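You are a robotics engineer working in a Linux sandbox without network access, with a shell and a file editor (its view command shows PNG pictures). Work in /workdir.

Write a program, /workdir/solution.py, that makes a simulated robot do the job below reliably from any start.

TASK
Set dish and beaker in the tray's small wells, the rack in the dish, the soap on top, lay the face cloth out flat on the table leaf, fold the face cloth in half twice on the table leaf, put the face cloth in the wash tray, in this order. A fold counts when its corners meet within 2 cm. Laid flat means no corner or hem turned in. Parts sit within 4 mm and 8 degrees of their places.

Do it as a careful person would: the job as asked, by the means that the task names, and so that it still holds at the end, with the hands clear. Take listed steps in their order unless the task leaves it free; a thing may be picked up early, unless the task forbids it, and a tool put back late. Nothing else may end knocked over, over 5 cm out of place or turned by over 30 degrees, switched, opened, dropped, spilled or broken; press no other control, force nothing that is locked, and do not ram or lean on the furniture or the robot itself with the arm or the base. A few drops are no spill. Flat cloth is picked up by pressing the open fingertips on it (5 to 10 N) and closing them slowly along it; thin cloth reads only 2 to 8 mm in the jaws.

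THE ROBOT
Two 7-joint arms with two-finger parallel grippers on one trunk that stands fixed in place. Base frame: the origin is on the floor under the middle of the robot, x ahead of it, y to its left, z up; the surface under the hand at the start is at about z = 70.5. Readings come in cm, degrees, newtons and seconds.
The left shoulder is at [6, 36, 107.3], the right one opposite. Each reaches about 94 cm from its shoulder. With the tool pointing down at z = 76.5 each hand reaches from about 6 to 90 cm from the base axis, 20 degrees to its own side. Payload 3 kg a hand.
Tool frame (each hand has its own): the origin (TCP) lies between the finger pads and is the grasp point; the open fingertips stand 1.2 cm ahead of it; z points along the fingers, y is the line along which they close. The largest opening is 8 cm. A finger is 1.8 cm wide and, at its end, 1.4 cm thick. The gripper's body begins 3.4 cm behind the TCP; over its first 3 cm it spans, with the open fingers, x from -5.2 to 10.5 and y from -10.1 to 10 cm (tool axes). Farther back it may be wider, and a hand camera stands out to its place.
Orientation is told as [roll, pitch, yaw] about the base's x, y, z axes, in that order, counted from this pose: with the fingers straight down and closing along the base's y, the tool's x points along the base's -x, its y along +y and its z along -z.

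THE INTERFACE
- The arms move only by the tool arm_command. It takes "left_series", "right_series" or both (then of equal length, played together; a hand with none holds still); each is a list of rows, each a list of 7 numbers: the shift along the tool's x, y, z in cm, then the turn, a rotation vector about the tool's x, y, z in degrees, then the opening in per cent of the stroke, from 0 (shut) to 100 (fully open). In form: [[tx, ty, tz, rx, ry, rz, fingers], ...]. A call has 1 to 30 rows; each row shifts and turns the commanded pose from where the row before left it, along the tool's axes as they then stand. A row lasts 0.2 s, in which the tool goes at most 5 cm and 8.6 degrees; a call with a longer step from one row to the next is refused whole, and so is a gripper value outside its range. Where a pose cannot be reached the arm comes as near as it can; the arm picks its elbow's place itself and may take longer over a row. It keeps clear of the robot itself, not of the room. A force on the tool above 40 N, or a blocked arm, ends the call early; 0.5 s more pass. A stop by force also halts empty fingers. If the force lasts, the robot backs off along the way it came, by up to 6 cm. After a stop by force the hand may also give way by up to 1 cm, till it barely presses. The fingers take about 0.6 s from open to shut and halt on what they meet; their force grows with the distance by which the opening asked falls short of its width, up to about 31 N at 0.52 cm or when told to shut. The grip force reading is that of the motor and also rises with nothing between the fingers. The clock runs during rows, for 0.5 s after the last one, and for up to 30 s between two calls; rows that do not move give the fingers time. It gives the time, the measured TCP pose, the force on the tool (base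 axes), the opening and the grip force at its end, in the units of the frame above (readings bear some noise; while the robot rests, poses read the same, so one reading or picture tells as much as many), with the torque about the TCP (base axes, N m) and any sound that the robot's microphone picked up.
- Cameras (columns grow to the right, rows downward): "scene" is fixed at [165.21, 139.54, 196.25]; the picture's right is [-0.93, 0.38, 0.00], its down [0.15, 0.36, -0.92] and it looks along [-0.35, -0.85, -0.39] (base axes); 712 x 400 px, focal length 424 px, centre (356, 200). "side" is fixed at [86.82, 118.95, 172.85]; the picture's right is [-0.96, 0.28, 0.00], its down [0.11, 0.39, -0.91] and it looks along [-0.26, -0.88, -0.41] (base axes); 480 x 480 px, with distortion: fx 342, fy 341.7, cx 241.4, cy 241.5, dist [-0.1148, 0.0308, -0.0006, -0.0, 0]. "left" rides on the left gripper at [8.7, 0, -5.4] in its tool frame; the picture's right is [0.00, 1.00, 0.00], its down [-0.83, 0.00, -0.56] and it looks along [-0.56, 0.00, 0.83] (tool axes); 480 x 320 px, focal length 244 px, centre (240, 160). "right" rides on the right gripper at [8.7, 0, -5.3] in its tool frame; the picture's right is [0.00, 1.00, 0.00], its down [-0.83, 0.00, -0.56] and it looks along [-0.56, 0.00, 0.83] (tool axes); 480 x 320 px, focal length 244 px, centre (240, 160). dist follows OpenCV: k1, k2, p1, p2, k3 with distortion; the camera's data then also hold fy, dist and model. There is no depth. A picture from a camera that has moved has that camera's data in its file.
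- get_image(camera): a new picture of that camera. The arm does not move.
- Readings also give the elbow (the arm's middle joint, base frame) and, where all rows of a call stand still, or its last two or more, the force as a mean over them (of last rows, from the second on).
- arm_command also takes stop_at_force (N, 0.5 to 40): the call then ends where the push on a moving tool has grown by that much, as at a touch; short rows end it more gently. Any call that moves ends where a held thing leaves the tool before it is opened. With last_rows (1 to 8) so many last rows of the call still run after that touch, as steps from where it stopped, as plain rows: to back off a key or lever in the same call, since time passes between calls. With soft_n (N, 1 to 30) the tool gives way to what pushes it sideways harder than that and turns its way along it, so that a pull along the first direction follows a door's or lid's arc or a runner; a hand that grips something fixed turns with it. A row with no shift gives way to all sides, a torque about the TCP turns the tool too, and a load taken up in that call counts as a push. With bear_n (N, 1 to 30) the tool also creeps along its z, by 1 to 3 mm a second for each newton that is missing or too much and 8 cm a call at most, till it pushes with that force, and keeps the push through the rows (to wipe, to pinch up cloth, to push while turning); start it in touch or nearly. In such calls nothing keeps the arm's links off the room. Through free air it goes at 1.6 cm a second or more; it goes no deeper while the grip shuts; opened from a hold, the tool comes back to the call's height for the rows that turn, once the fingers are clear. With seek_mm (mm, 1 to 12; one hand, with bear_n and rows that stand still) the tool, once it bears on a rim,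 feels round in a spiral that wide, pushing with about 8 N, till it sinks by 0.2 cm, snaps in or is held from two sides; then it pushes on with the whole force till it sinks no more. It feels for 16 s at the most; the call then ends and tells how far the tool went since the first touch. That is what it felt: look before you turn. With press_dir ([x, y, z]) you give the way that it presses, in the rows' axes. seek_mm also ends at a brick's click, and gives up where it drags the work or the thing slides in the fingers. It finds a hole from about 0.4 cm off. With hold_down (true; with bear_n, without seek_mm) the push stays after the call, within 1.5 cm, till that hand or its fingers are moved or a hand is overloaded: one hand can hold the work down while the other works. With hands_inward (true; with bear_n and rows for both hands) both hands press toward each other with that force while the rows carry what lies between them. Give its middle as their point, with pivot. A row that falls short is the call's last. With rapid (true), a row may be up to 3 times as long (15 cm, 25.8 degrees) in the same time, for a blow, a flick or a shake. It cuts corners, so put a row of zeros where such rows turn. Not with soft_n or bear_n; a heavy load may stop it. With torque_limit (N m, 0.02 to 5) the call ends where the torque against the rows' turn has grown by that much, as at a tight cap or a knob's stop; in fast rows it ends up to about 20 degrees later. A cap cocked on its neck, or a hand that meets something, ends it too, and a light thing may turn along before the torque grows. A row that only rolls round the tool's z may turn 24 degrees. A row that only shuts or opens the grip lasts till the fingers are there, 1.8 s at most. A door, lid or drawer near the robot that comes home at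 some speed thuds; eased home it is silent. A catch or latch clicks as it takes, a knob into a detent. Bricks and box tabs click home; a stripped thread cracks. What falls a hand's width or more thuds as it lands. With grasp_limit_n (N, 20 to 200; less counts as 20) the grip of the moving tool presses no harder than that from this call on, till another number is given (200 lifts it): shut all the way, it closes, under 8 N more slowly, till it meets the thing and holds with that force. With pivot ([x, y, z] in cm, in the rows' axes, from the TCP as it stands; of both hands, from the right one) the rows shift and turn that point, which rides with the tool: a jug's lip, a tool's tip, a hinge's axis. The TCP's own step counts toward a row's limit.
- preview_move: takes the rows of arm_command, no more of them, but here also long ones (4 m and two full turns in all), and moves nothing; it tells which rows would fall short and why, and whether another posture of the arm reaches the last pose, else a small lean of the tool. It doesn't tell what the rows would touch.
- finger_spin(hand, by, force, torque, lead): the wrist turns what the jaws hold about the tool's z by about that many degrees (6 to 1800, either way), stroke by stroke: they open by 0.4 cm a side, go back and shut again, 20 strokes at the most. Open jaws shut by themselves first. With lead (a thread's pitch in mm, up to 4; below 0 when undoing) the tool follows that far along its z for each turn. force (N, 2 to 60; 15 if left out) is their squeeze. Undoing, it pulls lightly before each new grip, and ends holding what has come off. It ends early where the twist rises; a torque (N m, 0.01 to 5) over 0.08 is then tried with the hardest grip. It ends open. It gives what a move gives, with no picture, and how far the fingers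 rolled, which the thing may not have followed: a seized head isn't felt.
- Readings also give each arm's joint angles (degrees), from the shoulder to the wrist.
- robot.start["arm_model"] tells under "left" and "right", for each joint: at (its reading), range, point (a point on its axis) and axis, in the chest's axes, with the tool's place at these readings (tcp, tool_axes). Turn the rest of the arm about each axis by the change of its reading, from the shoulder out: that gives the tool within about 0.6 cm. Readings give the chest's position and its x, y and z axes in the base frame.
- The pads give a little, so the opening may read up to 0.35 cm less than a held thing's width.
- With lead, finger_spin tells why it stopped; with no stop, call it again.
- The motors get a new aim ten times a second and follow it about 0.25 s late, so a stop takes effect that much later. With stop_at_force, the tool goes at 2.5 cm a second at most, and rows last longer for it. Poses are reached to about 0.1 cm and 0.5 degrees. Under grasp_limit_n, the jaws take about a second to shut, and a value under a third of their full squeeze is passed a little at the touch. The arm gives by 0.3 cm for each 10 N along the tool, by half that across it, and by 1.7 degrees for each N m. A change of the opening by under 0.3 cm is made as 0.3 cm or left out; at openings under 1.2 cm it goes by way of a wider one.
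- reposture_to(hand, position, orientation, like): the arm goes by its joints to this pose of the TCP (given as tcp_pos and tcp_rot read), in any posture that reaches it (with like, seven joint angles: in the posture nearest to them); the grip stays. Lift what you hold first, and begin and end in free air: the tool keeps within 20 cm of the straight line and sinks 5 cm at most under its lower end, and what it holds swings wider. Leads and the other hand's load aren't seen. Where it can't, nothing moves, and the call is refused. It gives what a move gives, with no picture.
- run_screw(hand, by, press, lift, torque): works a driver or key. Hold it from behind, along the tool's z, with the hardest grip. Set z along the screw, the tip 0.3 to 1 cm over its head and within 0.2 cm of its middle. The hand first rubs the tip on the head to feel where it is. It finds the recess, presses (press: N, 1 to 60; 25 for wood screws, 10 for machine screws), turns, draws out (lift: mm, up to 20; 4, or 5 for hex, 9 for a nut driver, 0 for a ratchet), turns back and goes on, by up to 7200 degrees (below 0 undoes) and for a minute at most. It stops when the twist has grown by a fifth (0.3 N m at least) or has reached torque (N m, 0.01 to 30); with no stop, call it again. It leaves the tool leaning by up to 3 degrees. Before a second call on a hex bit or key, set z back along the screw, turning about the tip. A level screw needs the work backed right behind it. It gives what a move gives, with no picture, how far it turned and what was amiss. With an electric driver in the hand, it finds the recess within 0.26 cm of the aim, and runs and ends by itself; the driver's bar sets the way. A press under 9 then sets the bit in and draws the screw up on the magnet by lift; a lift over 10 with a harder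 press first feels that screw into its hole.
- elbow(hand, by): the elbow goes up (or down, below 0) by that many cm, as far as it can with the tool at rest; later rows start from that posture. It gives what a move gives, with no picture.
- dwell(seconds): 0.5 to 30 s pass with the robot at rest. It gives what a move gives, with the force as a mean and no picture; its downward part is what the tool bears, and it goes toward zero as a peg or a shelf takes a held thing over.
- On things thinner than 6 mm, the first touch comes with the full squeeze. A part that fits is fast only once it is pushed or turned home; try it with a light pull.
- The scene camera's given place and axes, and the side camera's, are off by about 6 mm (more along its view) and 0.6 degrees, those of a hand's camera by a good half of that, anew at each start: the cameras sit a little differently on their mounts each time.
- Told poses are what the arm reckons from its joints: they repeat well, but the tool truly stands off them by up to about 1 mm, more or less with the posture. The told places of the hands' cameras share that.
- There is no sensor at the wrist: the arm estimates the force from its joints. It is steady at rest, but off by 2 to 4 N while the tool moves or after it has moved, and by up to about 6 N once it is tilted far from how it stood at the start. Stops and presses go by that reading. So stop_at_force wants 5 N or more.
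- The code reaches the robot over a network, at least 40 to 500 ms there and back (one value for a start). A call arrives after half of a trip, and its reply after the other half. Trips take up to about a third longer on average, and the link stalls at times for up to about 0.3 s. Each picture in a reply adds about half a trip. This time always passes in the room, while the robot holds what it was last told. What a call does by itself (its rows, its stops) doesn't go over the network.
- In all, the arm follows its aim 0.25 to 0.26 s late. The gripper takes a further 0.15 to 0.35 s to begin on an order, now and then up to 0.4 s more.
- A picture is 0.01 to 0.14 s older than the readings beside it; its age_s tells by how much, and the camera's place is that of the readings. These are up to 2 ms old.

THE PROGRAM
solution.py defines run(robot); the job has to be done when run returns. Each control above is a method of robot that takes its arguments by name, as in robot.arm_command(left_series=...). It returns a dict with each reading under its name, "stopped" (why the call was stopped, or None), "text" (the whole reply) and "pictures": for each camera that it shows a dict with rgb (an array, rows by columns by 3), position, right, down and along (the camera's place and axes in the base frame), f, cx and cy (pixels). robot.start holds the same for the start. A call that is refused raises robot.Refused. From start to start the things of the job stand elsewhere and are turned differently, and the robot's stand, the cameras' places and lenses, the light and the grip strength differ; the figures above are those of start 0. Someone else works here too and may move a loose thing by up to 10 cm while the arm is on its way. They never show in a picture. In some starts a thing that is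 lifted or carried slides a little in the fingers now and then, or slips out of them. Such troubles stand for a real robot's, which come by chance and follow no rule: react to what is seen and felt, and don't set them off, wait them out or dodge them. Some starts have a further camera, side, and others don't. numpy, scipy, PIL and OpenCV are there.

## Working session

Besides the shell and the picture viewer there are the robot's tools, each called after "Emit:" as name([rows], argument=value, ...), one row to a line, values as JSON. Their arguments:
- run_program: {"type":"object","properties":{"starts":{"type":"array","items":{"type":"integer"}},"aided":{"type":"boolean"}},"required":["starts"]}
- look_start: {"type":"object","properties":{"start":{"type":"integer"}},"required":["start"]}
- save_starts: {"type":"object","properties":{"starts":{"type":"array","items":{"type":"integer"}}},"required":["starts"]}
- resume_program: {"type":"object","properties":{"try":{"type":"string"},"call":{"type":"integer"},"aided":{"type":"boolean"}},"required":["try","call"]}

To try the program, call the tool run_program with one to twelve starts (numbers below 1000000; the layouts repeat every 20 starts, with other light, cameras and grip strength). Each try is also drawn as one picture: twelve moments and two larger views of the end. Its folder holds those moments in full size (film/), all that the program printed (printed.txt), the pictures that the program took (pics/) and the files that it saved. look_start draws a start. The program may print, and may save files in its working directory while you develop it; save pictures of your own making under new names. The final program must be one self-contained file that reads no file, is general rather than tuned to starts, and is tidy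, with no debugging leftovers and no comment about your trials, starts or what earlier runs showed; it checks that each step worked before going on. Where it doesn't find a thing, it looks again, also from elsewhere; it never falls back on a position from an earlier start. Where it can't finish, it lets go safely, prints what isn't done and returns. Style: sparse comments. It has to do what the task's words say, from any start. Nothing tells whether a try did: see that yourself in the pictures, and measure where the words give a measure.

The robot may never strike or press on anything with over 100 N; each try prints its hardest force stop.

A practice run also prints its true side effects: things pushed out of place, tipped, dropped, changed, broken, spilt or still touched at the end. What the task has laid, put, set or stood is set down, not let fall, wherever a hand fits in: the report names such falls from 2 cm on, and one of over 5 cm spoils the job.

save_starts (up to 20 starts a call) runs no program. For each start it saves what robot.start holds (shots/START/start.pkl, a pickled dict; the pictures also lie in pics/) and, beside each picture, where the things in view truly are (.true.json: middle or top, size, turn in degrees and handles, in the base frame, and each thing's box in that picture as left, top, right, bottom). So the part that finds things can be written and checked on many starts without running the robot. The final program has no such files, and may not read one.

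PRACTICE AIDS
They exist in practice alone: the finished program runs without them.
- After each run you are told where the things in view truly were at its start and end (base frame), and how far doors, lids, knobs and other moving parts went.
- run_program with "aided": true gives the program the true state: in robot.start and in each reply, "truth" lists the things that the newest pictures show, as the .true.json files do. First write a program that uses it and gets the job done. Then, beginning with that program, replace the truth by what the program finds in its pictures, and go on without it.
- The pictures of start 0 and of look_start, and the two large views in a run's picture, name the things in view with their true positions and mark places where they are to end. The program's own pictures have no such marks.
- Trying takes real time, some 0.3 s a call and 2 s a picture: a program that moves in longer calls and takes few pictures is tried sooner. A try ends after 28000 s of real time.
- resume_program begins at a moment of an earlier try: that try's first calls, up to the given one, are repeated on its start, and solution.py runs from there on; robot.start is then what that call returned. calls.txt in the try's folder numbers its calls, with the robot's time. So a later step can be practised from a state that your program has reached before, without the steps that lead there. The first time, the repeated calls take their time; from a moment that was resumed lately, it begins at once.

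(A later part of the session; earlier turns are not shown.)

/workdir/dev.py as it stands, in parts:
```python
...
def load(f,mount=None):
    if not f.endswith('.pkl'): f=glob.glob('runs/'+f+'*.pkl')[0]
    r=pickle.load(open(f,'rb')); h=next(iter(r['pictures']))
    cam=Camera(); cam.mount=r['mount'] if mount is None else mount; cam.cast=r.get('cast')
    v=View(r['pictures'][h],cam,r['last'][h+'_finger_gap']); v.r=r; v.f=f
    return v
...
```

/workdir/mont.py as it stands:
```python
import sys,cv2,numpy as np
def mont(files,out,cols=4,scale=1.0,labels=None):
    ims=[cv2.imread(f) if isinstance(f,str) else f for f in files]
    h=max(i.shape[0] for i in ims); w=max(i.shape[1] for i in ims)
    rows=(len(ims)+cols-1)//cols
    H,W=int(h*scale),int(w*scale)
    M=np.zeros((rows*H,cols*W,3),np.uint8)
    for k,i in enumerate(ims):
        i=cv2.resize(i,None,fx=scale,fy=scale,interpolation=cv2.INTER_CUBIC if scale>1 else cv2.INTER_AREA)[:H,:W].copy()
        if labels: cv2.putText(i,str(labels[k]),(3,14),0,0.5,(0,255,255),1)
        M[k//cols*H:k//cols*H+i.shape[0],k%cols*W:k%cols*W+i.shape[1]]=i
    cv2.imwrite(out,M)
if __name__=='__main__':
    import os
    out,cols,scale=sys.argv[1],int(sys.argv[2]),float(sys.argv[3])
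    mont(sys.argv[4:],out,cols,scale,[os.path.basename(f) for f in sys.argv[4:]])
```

```bash
cd /workdir && python3 f2.py 045; python3 f1r.py 045
```

```text
40 n64 L[0.2,0.1] R[0.6,-0.6] z1.6 fin-0.3 g0.77/0.58 lag[5.9,17.3] in[1.6,-0.6] out[-4.3,17.3,0.0] r19.1 a294 N
41 n49 L[-0.8,-1.0] R[0.3,-1.0] z1.1 fin0.4 g0.80/0.74 lag[6.5,7.7] in[0.4,-1.3] out[0.7,-0.2,2.3] r0.1 a229 2
42 n45 L[-0.5,-0.4] R[-0.1,-0.3] z1.3 fin0.6 g0.83/0.74 lag[7.0,8.0] in[0.0,-0.9] out[0.3,0.5,2.4] r0.6 a229 2
43 n65 L[0.0,-0.5] R[0.9,-0.9] z1.7 fin0.3 g0.80/0.72 lag[6.5,6.6] in[0.8,-1.9] out[0.2,0.0,2.1] r2.0 a231 2
45 n51 L[-0.3,-1.0] R[1.6,-1.4] z1.8 fin0.6 g0.86/0.82 lag[5.3,6.8] in[1.4,-1.3] out[1.3,-0.2,2.3] r0.4 a230 2
46 n49 L[-0.5,-0.6] R[-0.1,-0.3] z1.3 fin0.6 g0.84/0.81 lag[6.1,7.1] in[0.0,-0.9] out[0.2,0.5,2.3] r0.8 a229 2
47 n47 L[-0.3,-0.4] R[-0.2,-0.2] z1.3 fin0.5 g0.81/0.73 lag[6.8,7.9] in[0.2,-1.1] out[0.4,0.4,2.5] r0.2 a228 2
48 n50 L[0.1,-0.5] R[0.7,-1.0] z1.4 fin0.9 g0.91/0.81 lag[6.2,6.6] in[2.0,-2.5] out[1.1,-0.6,1.9] r3.7 a239 N
045_48 sw 0 c 0 a-1 [28.8,29.5,29.8,29.3] gc [-3.1,-1.7,-3.1,1.5] en [4.5,-1.7,4.6,0.3] res [0.1,-0.5,0.7,-1.0] k [-1.3,-0.8] G [0.47, 0.44]
045_48 sw 0 c 0 a-2 [28.8,29.2,29.9,29.2] gc [-3.2,-1.9,-3.1,1.5] en [4.3,-1.6,4.3,0.8] res [-0.6,0.1,-0.1,-0.8] k [-1.7,-1.2] G [0.47, 0.44]
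045_40 sw 0 c 1 a0 [28.9,29.3,29.9,29.6] gc [-3.3,-1.6,-3.2,1.6] en [4.7,-1.2,4.4,0.8] res [0.2,0.1,0.6,-0.6] k [-1.2,-0.7] G [0.42, 0.61]
045_43 sw 0 c 1 a-1 [28.9,29.8,29.9,29.2] gc [-3.1,-1.7,-2.9,1.9] en [4.5,-1.7,5.3,0.7] res [0.0,-0.5,0.9,-0.9] k [-1.4,-1.5] G [0.42, 0.42]
045_45 sw 0 c 1 a-1 [29.2,29.5,30.0,29.1] gc [-3.1,-1.5,-2.9,1.9] en [4.4,-1.9,5.0,0.7] res [-0.3,-1.0,1.6,-1.4] k [-1.6,-0.5] G [0.78, 0.47]
045_41 sw 1 c 1 a3 [29.7,28.5,28.9,29.5] gc [-3.3,-1.7,-2.9,2.2] en [4.7,-2.8,3.9,1.8] res [-0.8,-1.0,0.3,-1.0] k [-2.3,-0.7] G [0.66, 0.74]
045_42 sw 1 c 1 a-0 [29.8,29.4,28.8,29.2] gc [-3.1,-1.7,-3.1,1.7] en [4.6,-2.5,4.8,1.9] res [-0.5,-0.4,-0.1,-0.3] k [-2.0,-1.7] G [0.42, 0.43]
045_46 sw 1 c 1 a-1 [29.8,29.4,29.3,29.3] gc [-3.3,-1.7,-3.5,2.0] en [4.4,-2.2,4.4,1.8] res [-0.5,-0.6,-0.1,-0.3] k [-1.6,-1.0] G [0.45, 0.62]
045_47 sw 1 c 1 a-0 [29.7,29.3,28.9,29.3] gc [-3.2,-1.7,-3.1,2.3] en [4.8,-2.5,4.7,2.3] res [-0.3,-0.4,-0.2,-0.2] k [-1.9,-1.8] G [0.43, 0.41]
045_49 sw 1 c 1 a-1 [29.8,29.2,29.0,29.6] gc [-3.2,-1.8,-3.0,1.8] en [4.8,-2.5,4.6,1.7] res [-0.4,-0.5,-0.1,-0.4] k [-1.9,-1.7] G [0.45, 0.66]
045_50 sw 1 c 1 a1 [29.9,29.9,29.2,29.2] gc [-3.2,-1.8,-2.9,1.9] en [4.4,-2.5,5.3,1.8] res [-0.4,-0.4,0.4,-0.1] k [-1.6,-2.0] G [0.7, 0.64]
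045_52 sw 1 c 1 a-1 [29.7,29.1,28.8,29.2] gc [-3.1,-1.6,-3.1,1.8] en [4.5,-2.5,4.5,1.8] res [-0.5,-0.6,0.0,-0.5] k [-1.9,-1.4] G [0.47, 0.44]Traceback (most recent call last):
  File "/workdir/f2.py", line 12, in <module>
    k=min(k for k in range(i,len(L)) if L[k].startswith('## overview')); q=T(k)[idx]; q=q-q[1]
ValueError: min() iterable argument is empty
```

```bash
cd /workdir && cut -c1-260 runs/045_start51/printed.txt | head -40; ls runs/045_start51 | head -30; cut -c1-220 runs/045_start51/calls.txt | sed -n 25,92p
```

```text
find dish [56.9 -1.1 70.5] 89 0
Stopped: the beaker was not found. Not done: seat the beaker, seat the rack, seat the soap, lay the face cloth flat, fold it once, fold it again, put it in the tray.
L000_l_find_tray-inspect.pkl
L001_l_find_tray-inspect.pkl
L002_l_find_tray-inspect.pkl
L003_l_find_tray-inspect.pkl
L004_l_survey-inspect.pkl
L005_l_survey-inspect.pkl
L006_r_survey-inspect.pkl
L007_r_survey-inspect.pkl
L008_l_shift_part-pick.pkl
L009_l_shift_part-pick.pkl
L010_l_seat-pick.pkl
L011_l_find-inspect.pkl
L012_l_find-inspect.pkl
L013_l_seat-pick.pkl
L014_l_seat-pick.pkl
L015_l_misfit-misfit.pkl
L016_l_misfit-misfit.pkl
L017_l_misfit-misfit.pkl
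L018_l_misfit-misfit.pkl
L019_l_sits-sits.pkl
L020_l_seat-pick.pkl
L021_l_find-inspect.pkl
L022_l_find-inspect.pkl
L023_l_find-inspect.pkl
L024_l_find-inspect.pkl
L025_l_find-inspect.pkl
L026_l_find-inspect.pkl
L027_r_find-inspect.pkl
L028_r_find-inspect.pkl
L029_r_find-inspect.pkl
25 45.7 s arm_command
26 47.8 s arm_command
27 49.3 s arm_command
28 50.8 s arm_command
29 52.6 s arm_command
30 54.9 s arm_command
31 55.1 s get_image
32 58.7 s arm_command
33 58.9 s get_image
34 61.9 s arm_command
35 62.1 s get_image
36 64.8 s arm_command
37 65.0 s get_image
38 66.4 s arm_command
39 66.6 s get_image
40 67.8 s arm_command
41 69.9 s arm_command
42 71.8 s arm_command
43 73.3 s arm_command
44 75.8 s arm_command
45 77.1 s arm_command
46 77.3 s get_image
47 78.4 s arm_command
48 80.2 s arm_command
49 81.6 s arm_command
50 83.1 s arm_command
51 83.3 s get_image
52 84.4 s arm_command
53 86.4 s arm_command
54 87.8 s arm_command
55 89.3 s arm_command
56 89.5 s get_image
57 90.5 s arm_command
58 92.6 s arm_command
59 94.0 s arm_command
60 95.5 s arm_command
61 95.7 s get_image
62 96.8 s arm_command
63 99.3 s arm_command
64 100.6 s arm_command
65 101.8 s arm_command
66 103.3 s arm_command
67 104.8 s arm_command
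68 105.9 s arm_command
69 106.1 s get_image
70 108.0 s arm_command
71 108.2 s get_image
72 111.8 s arm_command
73 112.0 s get_image
74 115.0 s arm_command
75 115.2 s get_image
76 118.6 s arm_command
77 118.8 s get_image
78 121.8 s arm_command
79 122.0 s get_image
80 125.5 s arm_command
81 125.7 s get_image
82 128.7 s arm_command
83 128.9 s get_image
84 132.8 s arm_command
85 133.0 s get_image
86 136.8 s arm_command
87 137.0 s get_image
88 140.1 s arm_command
89 140.3 s get_image
90 143.3 s arm_command
91 143.5 s get_image
92 146.5 s arm_command
```

View /workdir/runs/045_start51/film.png

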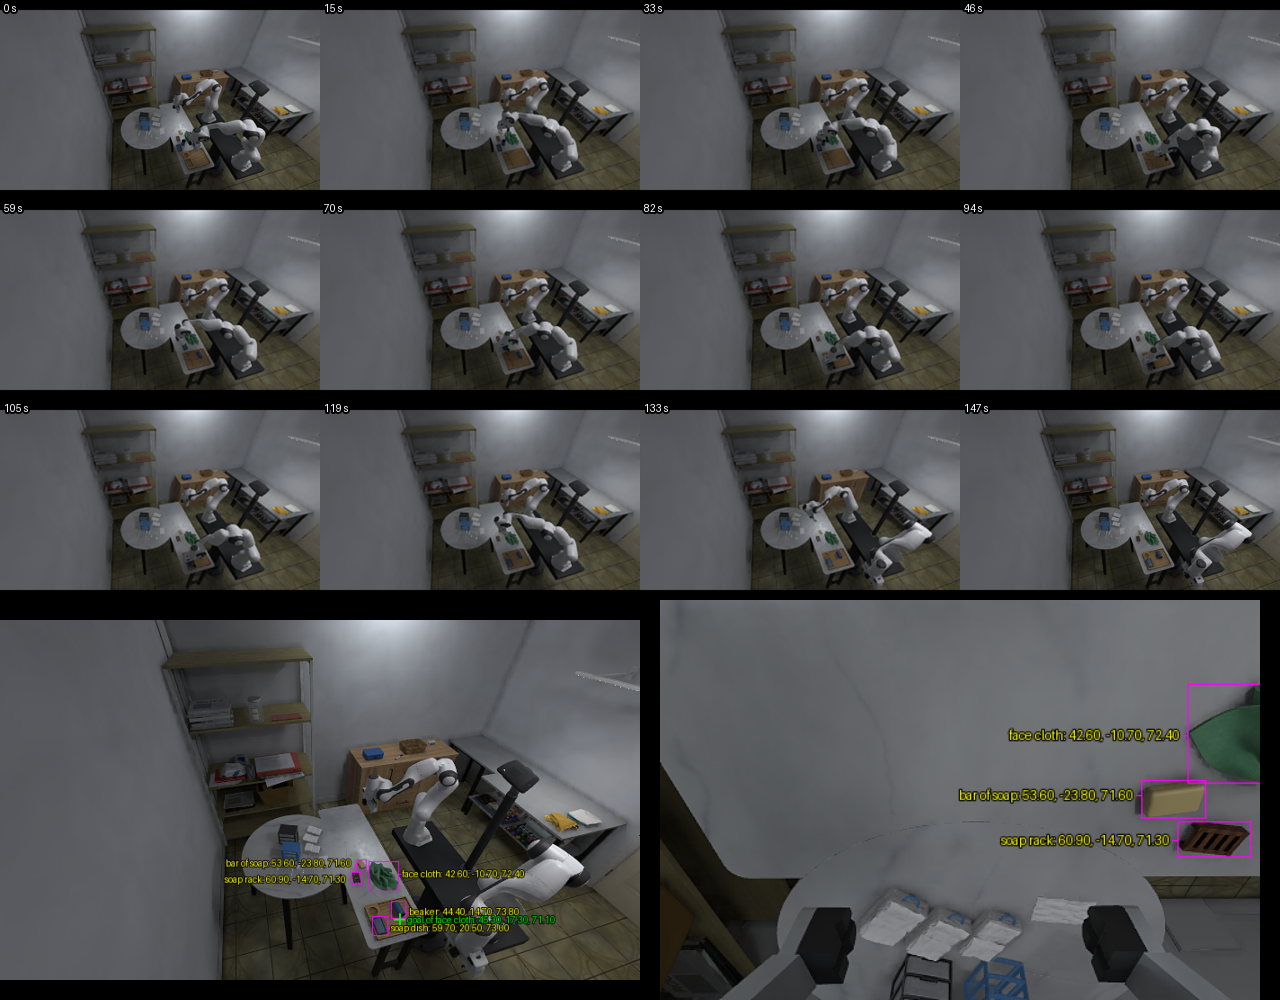

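```bash
cd /workdir && ls runs/045_start51 | grep -v '^L0'; cat src/devwrap.py src/clog.py; cat lm.py; cut -c1-300 runs/045_start51/log.txt | head -120
```

```text
calls.txt
film
film.png
log.txt
pics
printed.txt
solution.py
import pickle, time, sys
_T0=time.time()
_look=Arms.look
def _tag():
    f=sys._getframe(2); n=[]
    while f and len(n)<2:
        if f.f_code.co_name not in('<lambda>','<listcomp>'): n.append(f.f_code.co_name)
        f=f.f_back
    return '-'.join(n[::-1])
def look(self,hand):
    r=dict(self.robot.get_image(camera=hand)); self.n=getattr(self,'n',-1)+1
    r['last']={k:v for k,v in self.state.items() if k not in('pictures','truth')}; r['mount']=self.cameras[hand].mount.copy(); r['cast']=self.cameras[hand].cast
    r['truth']=[t for t in r.get('truth',[]) if t['name'] not in('cotton wipe','small drawer')]
    self.truth=r['truth']
    pickle.dump(r,open('L%03d_%s_%s.pkl'%(self.n,hand[0],_tag()),'wb'))
    log('look',self.n,hand,_tag(),[(t['own_corners'],t['lies_open'],t['top_z']) for t in r['truth'] if t['name']=='face cloth'] if CLOTHLOG[0] else '')
    return View(r['pictures'][hand],self.cameras[hand],self.gap(hand))
Arms.look=look
CLOTHLOG=[False]
_LOG=open('log.txt','a')
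def log(*a):
    print(*[np.round(x,2).tolist() if isinstance(x,(np.ndarray,float)) else x for x in a],file=_LOG,flush=True)
_send=Arms.send
def send(self,rows,**o):
    ok=_send(self,rows,**o); s=self.state
    log('  t%.0f'%s['clock'],_tag(),len(next(iter(rows.values()))),o or '',*[(h[0],s[h+'_tcp_pos'],s[h+'_tcp_rot'],s[h+'_force'],s[h+'_finger_gap']) for h in rows],(s['stopped'] or '')[:90],*[l for l in s['text'].split('\n') if any(k in l for k in('sound','short','heard','reach'))])
    return ok
Arms.send=send
def true_thing(arms,name,key='centre'):
    for t in arms.truth:
        if t['name']==name and key in t: return t
CLOTHLOG[0]=False
def tcs(arms):
    t=true_thing(arms,'face cloth','own_corners')
    return (t['own_corners'],t['lies_open']) if t else None
def _wrap(name,fmt):
    f=getattr(Cloth,name)
    def g(self,*a,**k):
        r=f(self,*a,**k); log('##',name,*fmt(self,a,r)); return r
    setattr(Cloth,name,g)
def cstr(c): return '(%.1f,%.1f a%d f%.1f)'%(*c.tip,c.angle,c.flaw)
def _ov(s,a,r):
    q,m=r.quad(); return ['n%d'%s.arms.n,'area %d'%r.area,q.round(1).tolist(),side_lengths(q).round(1).tolist(),'misfit %.1f ruck %.1f'%(m,r.rucked),'stage',s.stage(r),'TRUE',tcs(s.arms)]
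_wrap('overview',_ov)
_wrap('best_pair',lambda s,a,r:['%.1f'%r[0],r[1] and {h:cstr(c) for h,c in r[1].items()},[cstr(c) for c in a[0].corners()]])
_wrap('take_corners',lambda s,a,r:[r,{h:(cstr(c),s.arms.gap(h)) for h,c in a[0].items()}])
_wrap('take_side',lambda s,a,r:[r,s.arms.gap(a[0]),s.arms.pose(a[0])[0]])
_wrap('carry',lambda s,a,r:[r,[s.arms.pose(h)[0].round(1).tolist() for h in a[0]]])
for n in('shake_out','pull','lay','fold_once','fold_again','stow','brush'): _wrap(n,lambda s,a,r:[True,'t%d'%s.arms.state['clock']])
def cloth_stage(cl):
    try: cl.put_away(); print('done',cl.arms.state['clock'],int(time.time()-_T0))
    except Failed as e: print('FAILED',e,cl.arms.state['clock'],int(time.time()-_T0))
_carry=Cloth.carry
def carry(self,paths,*a,**k):
    h=next(iter(paths)); fold=sys._getframe(1).f_code.co_name.startswith('fold')
    if fold: self.arms.look(h); log('## held',tcs(self.arms))
    r=_carry(self,paths,*a,**k)
    if fold: self.arms.look(h); log('## over',tcs(self.arms))
    return r
Cloth.carry=carry
import sys,pickle,glob,os,cv2,numpy as np
from mont import mont
out,cols,scale=sys.argv[1],int(sys.argv[2]),float(sys.argv[3])
ims=[];lab=[]
for f in sys.argv[4:]:
    r=pickle.load(open(f,'rb')); p=next(iter(r['pictures'].values()))
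    im=p['rgb'][...,::-1].copy()
    im=np.clip(im*(110/max(40,np.percentile(im,70))),0,255).astype(np.uint8)
    for t in r.get('truth',[]):
        if t['name']=='face cloth':
            for k,c in enumerate(t['own_corners']):
                d=np.array(c)-p['position']; z=d@p['along']
                if z>0:
                    u=(int(p['cx']+p['f']*(d@p['right'])/z),int(p['cy']+p['f']*(d@p['down'])/z))
                    cv2.circle(im,u,5,(0,0,255),1); cv2.putText(im,str(k),(u[0]+5,u[1]-5),0,0.4,(0,0,255),1)
    ims.append(im); lab.append(os.path.basename(os.path.dirname(f))[4:]+' '+os.path.basename(f)[:-4])
mont(ims,out,cols,scale,lab)
  t2 travel-move 7  ('l', [61.91, 18.08, 111.16], [-0.2, 27.0, 0.0], [0.2, -1.3, 1.3], 8.0) ('r', [40.02, -51.99, 100.0], [0.0, 0.0, -0.1], [1.2, 1.3, 0.3], 8.0) 
look 0 left find_tray-inspect 
  t4 travel-move 6  ('l', [55.89, 16.46, 92.41], [0.0, 20.1, 0.2], [2.0, -1.3, 2.6], 8.0) 
look 1 left find_tray-inspect 
  t8 travel-move 14  ('l', [49.46, 13.89, 92.46], [0.3, 20.2, -90.3], [0.9, -0.6, 0.5], 8.0) 
look 2 left find_tray-inspect 
  t12 travel-move 12  ('l', [56.14, 17.28, 96.04], [0.0, 4.8, -170.1], [-0.1, 0.1, 0.3], 8.0) 
look 3 left find_tray-inspect 
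  t15 travel-move 12  ('l', [55.59, -10.69, 94.52], [-0.1, 13.0, -89.6], [-1.4, -1.1, 1.2], 8.0) 
look 4 left survey-inspect 
  t19 travel-move 13  ('l', [56.73, -11.44, 102.46], [0.3, 20.1, 0.0], [-0.2, -0.5, 0.8], 8.0) 
look 5 left survey-inspect 
  t24 travel-move 16  ('r', [64.05, -11.13, 98.06], [0.1, 26.9, 0.3], [1.6, -0.2, -1.4], 8.0) ('l', [40.03, 52.05, 99.59], [-0.4, -0.2, -0.3], [-0.7, -0.4, 2.2], 8.0) 
look 6 right survey-inspect 
  t28 travel-move 14  ('r', [58.94, -11.43, 92.6], [0.2, 13.2, 90.0], [0.2, 0.2, -1.1], 8.0) 
look 7 right survey-inspect 
survey ('tray', [49.48, 16.56, 70.5], -0.1) ('dish', [64.5, -1.23, 70.5], 90.2) ('beaker', [57.12, -5.41, 70.5], 8.8) ('rack', [60.94, -14.63, 70.5], 81.6) ('soap', [53.55, -23.67, 70.5], 99.7)
  t33 travel-move 15  ('l', [57.33, -5.37, 85.49], [0.0, 0.1, -96.0], [0.8, -0.9, 1.4], 8.0) ('r', [40.02, -52.04, 99.9], [0.2, -0.2, -0.1], [1.4, 1.9, -1.0], 8.0) 
look 8 left shift_part-pick 
  t34 pick-move 3  ('l', [57.2, -5.37, 81.53], [0.1, 0.0, -96.0], [0.0, -1.6, 2.2], 6.61) 
look 9 left shift_part-pick 
  t36 pick-move 2  ('l', [57.05, -5.37, 81.55], [0.1, 0.0, -96.5], [0.1, -1.4, 2.2], 6.61) 
  t39 <genexpr>-move 11 {'stop_at_force': 7} ('l', [57.2, -5.41, 76.13], [0.1, 0.0, -96.0], [-0.4, -1.5, 2.7], 6.61) 
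  t42 pick-grip 4  ('l', [57.18, -5.4, 76.13], [0.1, 0.0, -96.0], [-0.2, -1.3, 2.6], 5.39) 
  t43 carry-move 4  ('l', [57.21, -5.41, 79.28], [0.1, 0.0, -96.0], [0.8, -0.9, 2.5], 5.34) 
  t46 carry-move 10  ('l', [44.48, 17.68, 79.36], [0.0, -0.2, -90.2], [1.1, -1.9, 0.9], 5.28) 
  t48 lower-move 7 {'stop_at_force': 6} ('l', [44.51, 17.62, 76.83], [0.1, -0.3, -90.2], [0.8, -0.2, 4.1], 5.28) 
  t49 release-grip 3  ('l', [44.48, 17.6, 76.7], [-0.2, -0.3, -90.2], [0.2, -1.4, 1.4], 6.38) 
  t51 release-move 4  ('l', [44.51, 17.6, 80.23], [-0.2, -0.3, -90.2], [0.1, -0.7, 2.3], 6.38) 
  t53 shift-move 3  ('l', [44.48, 17.57, 86.48], [-0.2, -0.3, -90.2], [0.0, -0.6, 1.9], 8.0) 
  t55 travel-move 8  ('l', [64.59, -1.13, 79.9], [-0.1, 0.2, -89.6], [0.8, -0.4, 1.6], 8.0) 
look 10 left seat-pick 
  t59 travel-move 14  ('l', [64.72, -1.25, 90.66], [-0.2, 12.8, 0.1], [1.1, -2.0, 1.4], 8.0) 
look 11 left find-inspect 
  t62 travel-move 11  ('l', [64.61, -1.52, 90.7], [0.0, 13.0, -70.2], [0.8, -1.5, 1.2], 8.0) 
look 12 left find-inspect 
  t65 travel-move 6  ('l', [56.85, -1.0, 79.84], [-0.3, 0.2, -90.5], [0.1, -0.1, 1.8], 8.0) 
look 13 left seat-pick 
  t66 pick-move 3  ('l', [56.97, -1.16, 75.9], [0.1, 0.1, -90.5], [-0.9, -1.0, 1.7], 6.99) 
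look 14 left seat-pick 
  t68 pick-move 2  ('l', [56.87, -1.0, 75.89], [0.1, 0.1, -90.5], [-0.5, -1.2, 1.5], 6.99) 
  t70 <genexpr>-move 7 {'stop_at_force': 7} ('l', [56.98, -1.1, 72.71], [0.1, -0.2, -89.7], [0.6, -1.1, 2.4], 6.99) 
  t72 pick-grip 4  ('l', [56.96, -1.11, 72.74], [0.1, -0.2, -89.7], [0.3, -0.9, 2.2], 5.8) 
  t73 carry-move 4  ('l', [56.96, -1.07, 76.38], [0.0, -0.2, -89.7], [0.0, -0.7, -0.5], 5.8) 
  t76 carry-move 9  ('l', [59.86, 20.56, 76.43], [0.2, 0.2, -89.8], [-0.6, -2.0, -0.8], 5.8) 
  t77 insert-move 3  ('l', [59.87, 20.52, 75.66], [0.2, 0.2, -89.8], [-0.4, -2.0, -0.2], 5.8) 
look 15 left misfit-misfit 
misfit dish 2.15 2.15 [-0.16, -0.01, 0.0] 0.17
  t78 insert-move 1  ('l', [59.73, 20.54, 75.58], [0.2, 0.2, -89.8], [-0.2, -2.0, -0.7], 5.8) 
  t80 lower-move 8 {'stop_at_force': 6} ('l', [59.7, 20.58, 74.76], [0.2, 0.2, -89.8], [0.2, -1.7, 0.8], 5.8) stopped in row 6 (left hand): the force on the tool changed by as much as was asked; the c
  t82 lower-move 4 {'stop_at_force': 7} ('l', [59.73, 20.56, 74.63], [0.0, -0.2, -90.0], [0.8, -1.2, 0.1], 5.8) stopped in row 3 (left hand): the force on the tool changed by as much as was asked; the c
  t83 insert-move 4  ('l', [59.76, 20.53, 75.72], [-0.1, -0.2, -90.0], [-1.0, -0.1, -0.2], 5.8) 
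look 16 left misfit-misfit 
misfit dish 2.15 2.16 [-0.0, -0.08, 0.0] 0.2
  t84 insert-move 1  ('l', [59.7, 20.44, 75.73], [-0.1, -0.2, -90.0], [-0.9, 0.5, 0.1], 5.8) 
  t86 lower-move 8 {'stop_at_force': 6} ('l', [59.72, 20.45, 74.58], [-0.1, -0.2, -90.1], [-0.6, -1.4, 4.1], 5.8) stopped in row 7 (left hand): the force on the tool changed by as much as was asked; the c
  t88 lower-move 4 {'stop_at_force': 7} ('l', [59.76, 20.55, 74.49], [-0.2, -0.1, -89.8], [0.0, -0.9, 1.1], 5.8) stopped in row 3 (left hand): the force on the tool changed by as much as was asked; the c
  t89 insert-move 4  ('l', [59.66, 20.48, 75.72], [-0.2, -0.1, -89.8], [-1.1, 1.8, -0.1], 5.8) 
look 17 left misfit-misfit 
misfit dish 2.16 2.4 [0.0, 0.05, 0.0] -0.07
  t90 insert-move 1  ('l', [59.65, 20.48, 75.71], [-0.2, -0.1, -89.8], [-1.2, 1.8, -0.1], 5.8) 
  t93 lower-move 8 {'stop_at_force': 6} ('l', [59.74, 20.51, 74.46], [-0.2, -0.1, -89.9], [0.6, 0.0, 0.5], 5.8) stopped in row 7 (left hand): the force on the tool changed by as much as was asked; the c
  t94 lower-move 3 {'stop_at_force': 7} ('l', [59.72, 20.61, 74.38], [-0.1, -0.2, -89.7], [0.3, 0.1, 0.9], 5.8) stopped in row 3 (left hand): the force on the tool changed by as much as was asked; the c
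  t96 insert-move 4  ('l', [59.71, 20.51, 75.94], [0.0, 0.0, -89.7], [0.0, 0.0, 0.9], 5.8) 
look 18 left misfit-misfit 
misfit dish 2.4 2.4 [-0.0, -0.06, 0.0] -0.11
  t97 insert-move 1  ('l', [59.72, 20.51, 75.94], [0.0, 0.0, -89.7], [0.0, -0.1, 1.0], 5.8) 
  t99 lower-move 9 {'stop_at_force': 6} ('l', [59.72, 20.39, 74.38], [-0.1, -0.4, -89.8], [-0.5, -0.2, 2.8], 5.8) stopped in row 9 (left hand): the force on the tool changed by as much as was asked; the c
  t101 lower-move 3 {'stop_at_force': 7} ('l', [59.73, 20.56, 74.12], [0.0, -0.4, -89.8], [-0.8, -0.6, 7.2], 5.8) 
  t102 lower-move 2 {'stop_at_force': 8} ('l', [59.75, 20.61, 74.04], [0.1, 0.4, -89.8], [0.0, -0.7, 0.4], 5.8) stopped in row 2 (left hand): the force on the tool changed by as much as was asked; the c
  t103 release-grip 3  ('l', [59.75, 20.62, 74.03], [0.1, 0.8, -89.8], [-0.1, -0.6, 1.7], 6.79) 
  t105 release-move 4  ('l', [59.68, 20.61, 77.53], [0.1, 0.7, -89.8], [-0.2, -0.3, 2.0], 6.79) 
  t106 shift-move 2  ('l', [59.67, 20.62, 81.78], [0.1, 0.8, -89.8], [0.1, -1.4, 1.0], 7.97) 
look 19 left sits-sits 
sits dish True [-0.09, 0.23, 0.0] -90.46
  t108 travel-move 5  ('l', [44.42, 17.52, 86.08], [0.1, -0.3, -89.9], [-0.1, -0.5, 1.5], 7.97) 
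look 20 left seat-pick 
  t112 travel-move 14  ('l', [52.08, 17.63, 89.29], [-0.1, 34.1, 0.0], [-0.6, -0.5, 2.0], 7.97) 
look 21 left find-inspect 
  t115 travel-move 11  ('l', [44.52, 17.25, 90.57], [0.2, 13.4, -70.0], [0.5, -1.1, 1.2], 7.97) 
look 22 left find-inspect 
  t119 travel-move 11  ('l', [58.44, -5.52, 100.12], [-0.2, 27.3, -0.2], [0.1, -0.6, 0.5], 7.97) 
look 23 left find-inspect 
  t122 travel-move 11  ('l', [52.55, -3.55, 100.36], [0.4, 12.7, -69.8], [-0.2, -2.4, 1.7], 7.97) 
look 24 left find-inspect 
  t126 travel-move 11  ('l', [61.96, 16.4, 99.29], [-0.2, 34.0, -0.2], [0.4, -1.8, 2.0], 7.97) 
look 25 left find-inspect 
  t129 travel-move 11  ('l', [52.56, 18.49, 100.37], [0.0, 13.3, -69.8], [0.1, -1.3, 0.8], 7.97) 
look 26 left find-inspect 
  t133 travel-move 11  ('r', [61.95, -29.69, 99.34], [-0.1, 34.0, -0.2], [-0.1, 1.4, -1.1], 8.0) ('l', [40.04, 52.08, 100.01], [-0.2, 0.0, -0.2], [1.0, 0.0, 1.7], 7.97) 
look 27 right find-inspect 
  t137 travel-move 11  ('r', [52.57, -31.59, 100.32], [-0.1, 13.1, 70.2], [0.7, 1.3, -1.5], 8.0) 
look 28 right find-inspect 
  t140 travel-move 11  ('r', [61.97, -53.59, 99.11], [0.2, 34.0, 0.1], [0.1, 1.1, -1.4], 8.0) 
look 29 right find-inspect 
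  t143 travel-move 11  ('r', [52.54, -55.73, 100.33], [0.2, 13.0, 70.0], [0.4, 1.5, -1.4], 8.0) 
look 30 right find-inspect 
  t146 travel-move 11  ('l', [40.01, 51.94, 100.01], [0.3, -0.1, 0.3], [-0.2, -0.6, 2.3], 7.97) ('r', [39.92, -51.95, 99.95], [0.0, -0.2, 0.0], [1.4, 2.2, -1.1], 8.0) 
```

```bash
cd /workdir && python3 lm.py v/a.png 3 0.9 runs/045_start51/L01[0-9]*.pkl runs/045_start51/L02[01]*.pkl && python3 - <<'E'
import pickle,glob
for f in sorted(glob.glob('/workdir/runs/045_start51/L0[012]*.pkl'))[8:23]:
    r=pickle.load(open(f,'rb'))
    print(f[-30:],[(t['name'][:9],t.get('centre'),t.get('turn_deg',t.get('yaw'))) for t in r['truth'] if t['name'] in('beaker','soap dish','wash tray') and 'centre' in t])
print([t for t in r['truth'] if t['name']=='beaker'])
E
```

```text
t51/L008_l_shift_part-pick.pkl [('soap dish', [64.5, -1.3, 71.7], -90.0), ('beaker', [57.1, -5.5, 74.5], 86.0), ('wash tray', [49.5, 16.5, 71.5], -90.0)]
t51/L009_l_shift_part-pick.pkl [('soap dish', [64.5, -1.3, 71.7], -90.0), ('beaker', [57.1, -5.5, 74.5], 86.0), ('wash tray', [49.5, 16.5, 71.5], -90.0)]
5_start51/L010_l_seat-pick.pkl [('soap dish', [58.5, -1.2, 71.7], -90.0), ('beaker', [44.5, 14.7, 73.8], -178.0), ('wash tray', [49.3, 17.3, 71.5], -91.0)]
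tart51/L011_l_find-inspect.pkl [('soap dish', [56.9, -1.2, 71.7], -90.0), ('beaker', [44.5, 14.7, 73.8], -178.0), ('wash tray', [49.3, 17.3, 71.5], -91.0)]
tart51/L012_l_find-inspect.pkl [('soap dish', [56.9, -1.2, 71.7], -90.0), ('beaker', [44.5, 14.7, 73.8], -178.0), ('wash tray', [49.3, 17.3, 71.5], -91.0)]
5_start51/L013_l_seat-pick.pkl [('soap dish', [56.9, -1.2, 71.7], -90.0), ('beaker', [44.5, 14.7, 73.8], -178.0), ('wash tray', [49.3, 17.3, 71.5], -91.0)]
5_start51/L014_l_seat-pick.pkl [('soap dish', [56.9, -1.2, 71.7], -90.0), ('beaker', [44.5, 14.7, 73.8], -178.0), ('wash tray', [49.3, 17.3, 71.5], -91.0)]
art51/L015_l_misfit-misfit.pkl [('soap dish', [59.8, 20.4, 74.6], -90.0), ('beaker', [44.5, 14.7, 73.8], -178.0), ('wash tray', [49.3, 17.3, 71.5], -91.0)]
art51/L016_l_misfit-misfit.pkl [('soap dish', [59.7, 20.4, 74.7], -90.0), ('beaker', [44.5, 14.7, 73.8], -178.0), ('wash tray', [49.3, 17.3, 71.5], -91.0)]
art51/L017_l_misfit-misfit.pkl [('soap dish', [59.6, 20.4, 74.7], -90.0), ('beaker', [44.5, 14.7, 73.8], -178.0), ('wash tray', [49.3, 17.3, 71.5], -91.0)]
art51/L018_l_misfit-misfit.pkl [('soap dish', [59.7, 20.4, 74.9], -90.0), ('beaker', [44.4, 14.7, 73.8], -178.0), ('wash tray', [49.3, 17.3, 71.5], -91.0)]
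5_start51/L019_l_sits-sits.pkl [('soap dish', [59.7, 20.5, 73.0], -90.0), ('beaker', [44.4, 14.7, 73.8], -178.0), ('wash tray', [49.3, 17.3, 71.5], -91.0)]
5_start51/L020_l_seat-pick.pkl [('soap dish', [59.7, 20.5, 73.0], -90.0), ('beaker', [44.4, 14.7, 73.8], -178.0), ('wash tray', [49.3, 17.3, 71.5], -91.0)]
tart51/L021_l_find-inspect.pkl [('soap dish', [59.7, 20.5, 73.0], -90.0), ('beaker', [44.4, 14.7, 73.8], -178.0), ('wash tray', [49.3, 17.3, 71.5], -91.0)]
tart51/L022_l_find-inspect.pkl [('soap dish', [59.7, 20.5, 73.0], -90.0), ('beaker', [44.4, 14.7, 73.8], -178.0), ('wash tray', [49.3, 17.3, 71.5], -91.0)]
[{'name': 'beaker', 'centre': [44.4, 14.7, 73.8], 'size': [5.4, 5.4, 8.0], 'yaw': -178.0, 'tilt': 90, 'foot_top_z': [70.7, 76.9]}]
```

View /workdir/v/a.png

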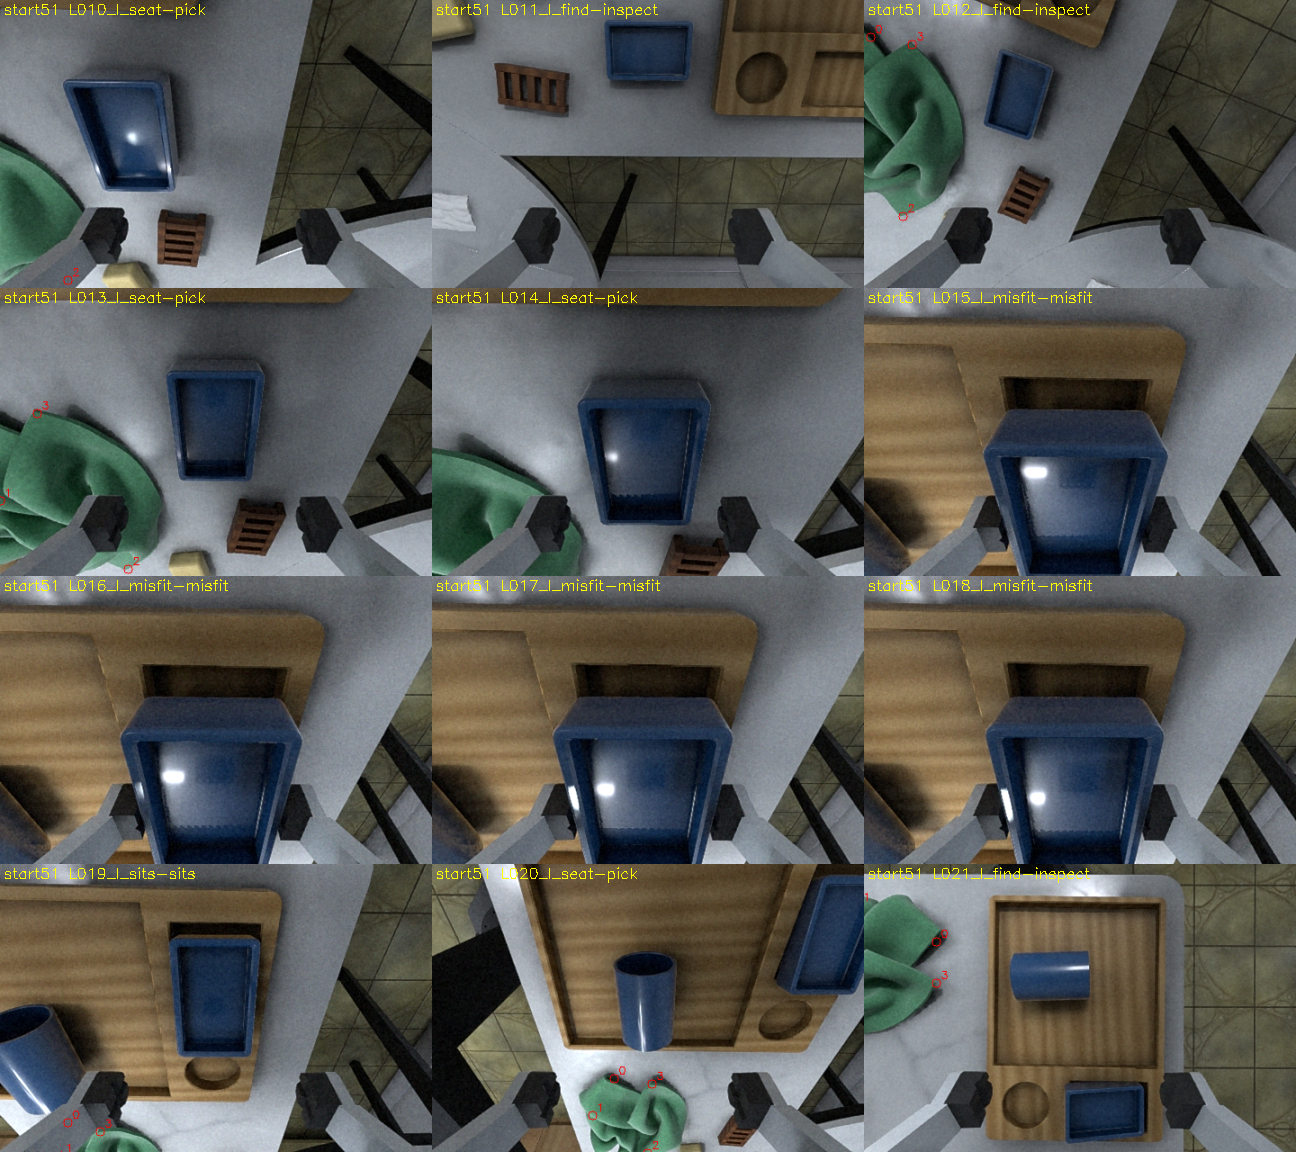

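```bash
cd /workdir && for s in 41 50; do echo == $s; grep -n -B4 -A3 'above 40\|over 40\|too much\|40 N' runs/045_start$s/log.txt | cut -c1-330 | head -40; done; grep -h 'stopped' runs/045_start{41,50}/log.txt | grep -v 'as much as was asked' | cut -c1-400
```

```text
== 41
146-look 34 right take_corners-close_up 
147-  t200 pinch-move 4  ('l', [61.8, 11.71, 75.07], [0.2, 0.0, -134.0], [-0.9, 0.6, 2.3], 3.81) ('r', [59.1, -13.12, 75.21], [0.0, 0.0, 105.4], [-0.2, 0.4, 0.9], 3.81) 
148-  t202 pinch-move 6 {'stop_at_force': 12} ('l', [61.95, 11.54, 72.71], [0.2, 0.0, -134.0], [0.6, 0.6, 1.2], 3.81) ('r', [59.22, -13.09, 72.58], [0.0, 0.0, 104.9], [1.4, -0.4, -1.2], 3.81) 
149-  t203 pinch-grip 5 {'bear_n': 7} ('l', [61.95, 11.56, 72.13], [0.2, 0.0, -134.0], [0.2, 0.8, 3.4], 3.81) ('r', [59.26, -13.08, 71.7], [0.0, 0.0, 104.9], [1.2, 1.0, 6.5], 3.78) 
150:  t204 let_go-grip 1  ('l', [61.95, 11.56, 72.16], [0.2, 0.0, -134.0], [0.2, 0.8, 2.5], 2.82) ('r', [59.31, -13.09, 71.71], [0.0, 0.0, 104.9], [0.0, 0.3, -0.3], 2.98) stopped in row 1 (right hand): the force on the tool passed its limit at 40 N (the reading
151-  t206 shift-move 5  ('l', [61.96, 11.58, 79.03], [0.1, 0.0, -134.0], [-0.2, 0.9, 0.2], 3.1) ('r', [59.28, -13.09, 78.72], [0.0, 0.0, 104.9], [1.2, 0.2, -0.2], 2.98) 
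152-## take_corners False {'left': ('(63.3,13.1 a93 f0.0)', 3.1), 'right': ('(60.1,-15.6 a29 f2.7)', 2.98)}
153-  t207 travel-move 4  ('l', [61.54, 11.22, 80.14], [0.0, 0.1, -133.2], [0.3, 0.8, 1.1], 4.51) ('r', [59.34, -13.21, 80.09], [-0.3, -0.1, 106.3], [-0.2, -1.0, 1.0], 4.48) 
== 50
185-  t322 pinch-grip 5 {'bear_n': 7} ('l', [57.78, -21.85, 72.13], [0.3, 4.0, 131.1], [-1.4, 0.2, 4.9], 3.78) ('r', [32.35, -19.22, 72.13], [-0.3, -0.2, 45.4], [-0.3, 0.0, 5.3], 3.79) 
186-  t324 pinch-grip 6 {'bear_n': 7} ('l', [56.65, -21.74, 72.09], [0.1, 4.4, 131.1], [1.2, 0.2, 7.3], 1.34) ('r', [33.57, -19.23, 72.12], [-0.1, 0.0, 45.6], [-1.2, 0.3, 7.3], 1.36) 
187-  t330 pinch-grip 3 {'bear_n': 7} ('l', [56.63, -21.75, 72.11], [0.2, 4.2, 131.0], [-0.5, 1.1, 6.1], 0.42) ('r', [33.59, -19.27, 72.14], [-0.1, -0.3, 45.5], [1.0, 0.0, 7.1], 0.78) 
188-## take_corners True {'left': ('(59.1,-23.3 a91 f0.0)', 0.42), 'right': ('(30.2,-21.0 a69 f1.0)', 0.78)}
189:  t335 carry-move 25  ('l', [40.21, -7.27, 96.66], [-0.6, 0.0, -174.8], [-1.3, 0.6, 0.4], 0.35) ('r', [29.07, -18.8, 96.85], [-0.6, 2.1, 95.5], [0.4, 2.1, -0.5], 0.74) stopped in row 17 (right hand): the force on the tool passed its limit at 40 N (the readin
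190-  t337 carry-move 12  ('l', [42.14, -6.57, 82.45], [-1.4, -2.6, -167.1], [1.1, 1.3, -2.0], 0.35) ('r', [32.75, -18.77, 81.93], [-2.9, 1.7, 97.7], [1.7, -0.1, -1.4], 0.74) stopped in row 9 (left hand): the force on the tool passed its limit at 46 N (the readings
191-  t339 let_go-grip 1  ('l', [41.95, -6.73, 82.59], [-1.2, -2.6, -167.3], [0.3, 0.4, -1.2], 2.94) ('r', [32.58, -18.77, 82.06], [-1.9, 1.7, 97.4], [-0.9, 0.0, -0.4], 3.04) 
192-  t341 shift-move 5  ('l', [41.96, -6.72, 89.63], [-1.1, -2.7, -167.1], [0.4, 1.4, -0.5], 2.94) ('r', [32.58, -18.81, 89.08], [-0.4, 2.7, 97.5], [-1.9, -0.4, -2.1], 3.04) 
  t204 let_go-grip 1  ('l', [61.95, 11.56, 72.16], [0.2, 0.0, -134.0], [0.2, 0.8, 2.5], 2.82) ('r', [59.31, -13.09, 71.71], [0.0, 0.0, 104.9], [0.0, 0.3, -0.3], 2.98) stopped in row 1 (right hand): the force on the tool passed its limit at 40 N (the reading
  t138 carry-move 4  ('l', [50.41, -4.68, 76.42], [0.0, -0.4, -112.0], [0.1, 0.2, -0.6], 3.2) stopped in row 4 (left hand): the held thing left the tool; the commanded pose is now the 
  t165 carry-move 4  ('l', [50.38, -4.79, 76.42], [0.3, -0.1, -112.7], [0.0, -0.1, -1.5], 3.18) stopped in row 4 (left hand): the held thing left the tool; the commanded pose is now the 
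  t335 carry-move 25  ('l', [40.21, -7.27, 96.66], [-0.6, 0.0, -174.8], [-1.3, 0.6, 0.4], 0.35) ('r', [29.07, -18.8, 96.85], [-0.6, 2.1, 95.5], [0.4, 2.1, -0.5], 0.74) stopped in row 17 (right hand): the force on the tool passed its limit at 40 N (the readin
  t337 carry-move 12  ('l', [42.14, -6.57, 82.45], [-1.4, -2.6, -167.1], [1.1, 1.3, -2.0], 0.35) ('r', [32.75, -18.77, 81.93], [-2.9, 1.7, 97.7], [1.7, -0.1, -1.4], 0.74) stopped in row 9 (left hand): the force on the tool passed its limit at 46 N (the readings
  t466 pinch-grip 6 {'bear_n': 7} ('l', [38.8, -15.42, 73.14], [-0.3, -0.1, 2.8], [-1.2, 0.8, 4.1], 2.66) stopped in row 6 (left hand): the held thing left the tool; the commanded pose is now the 
```

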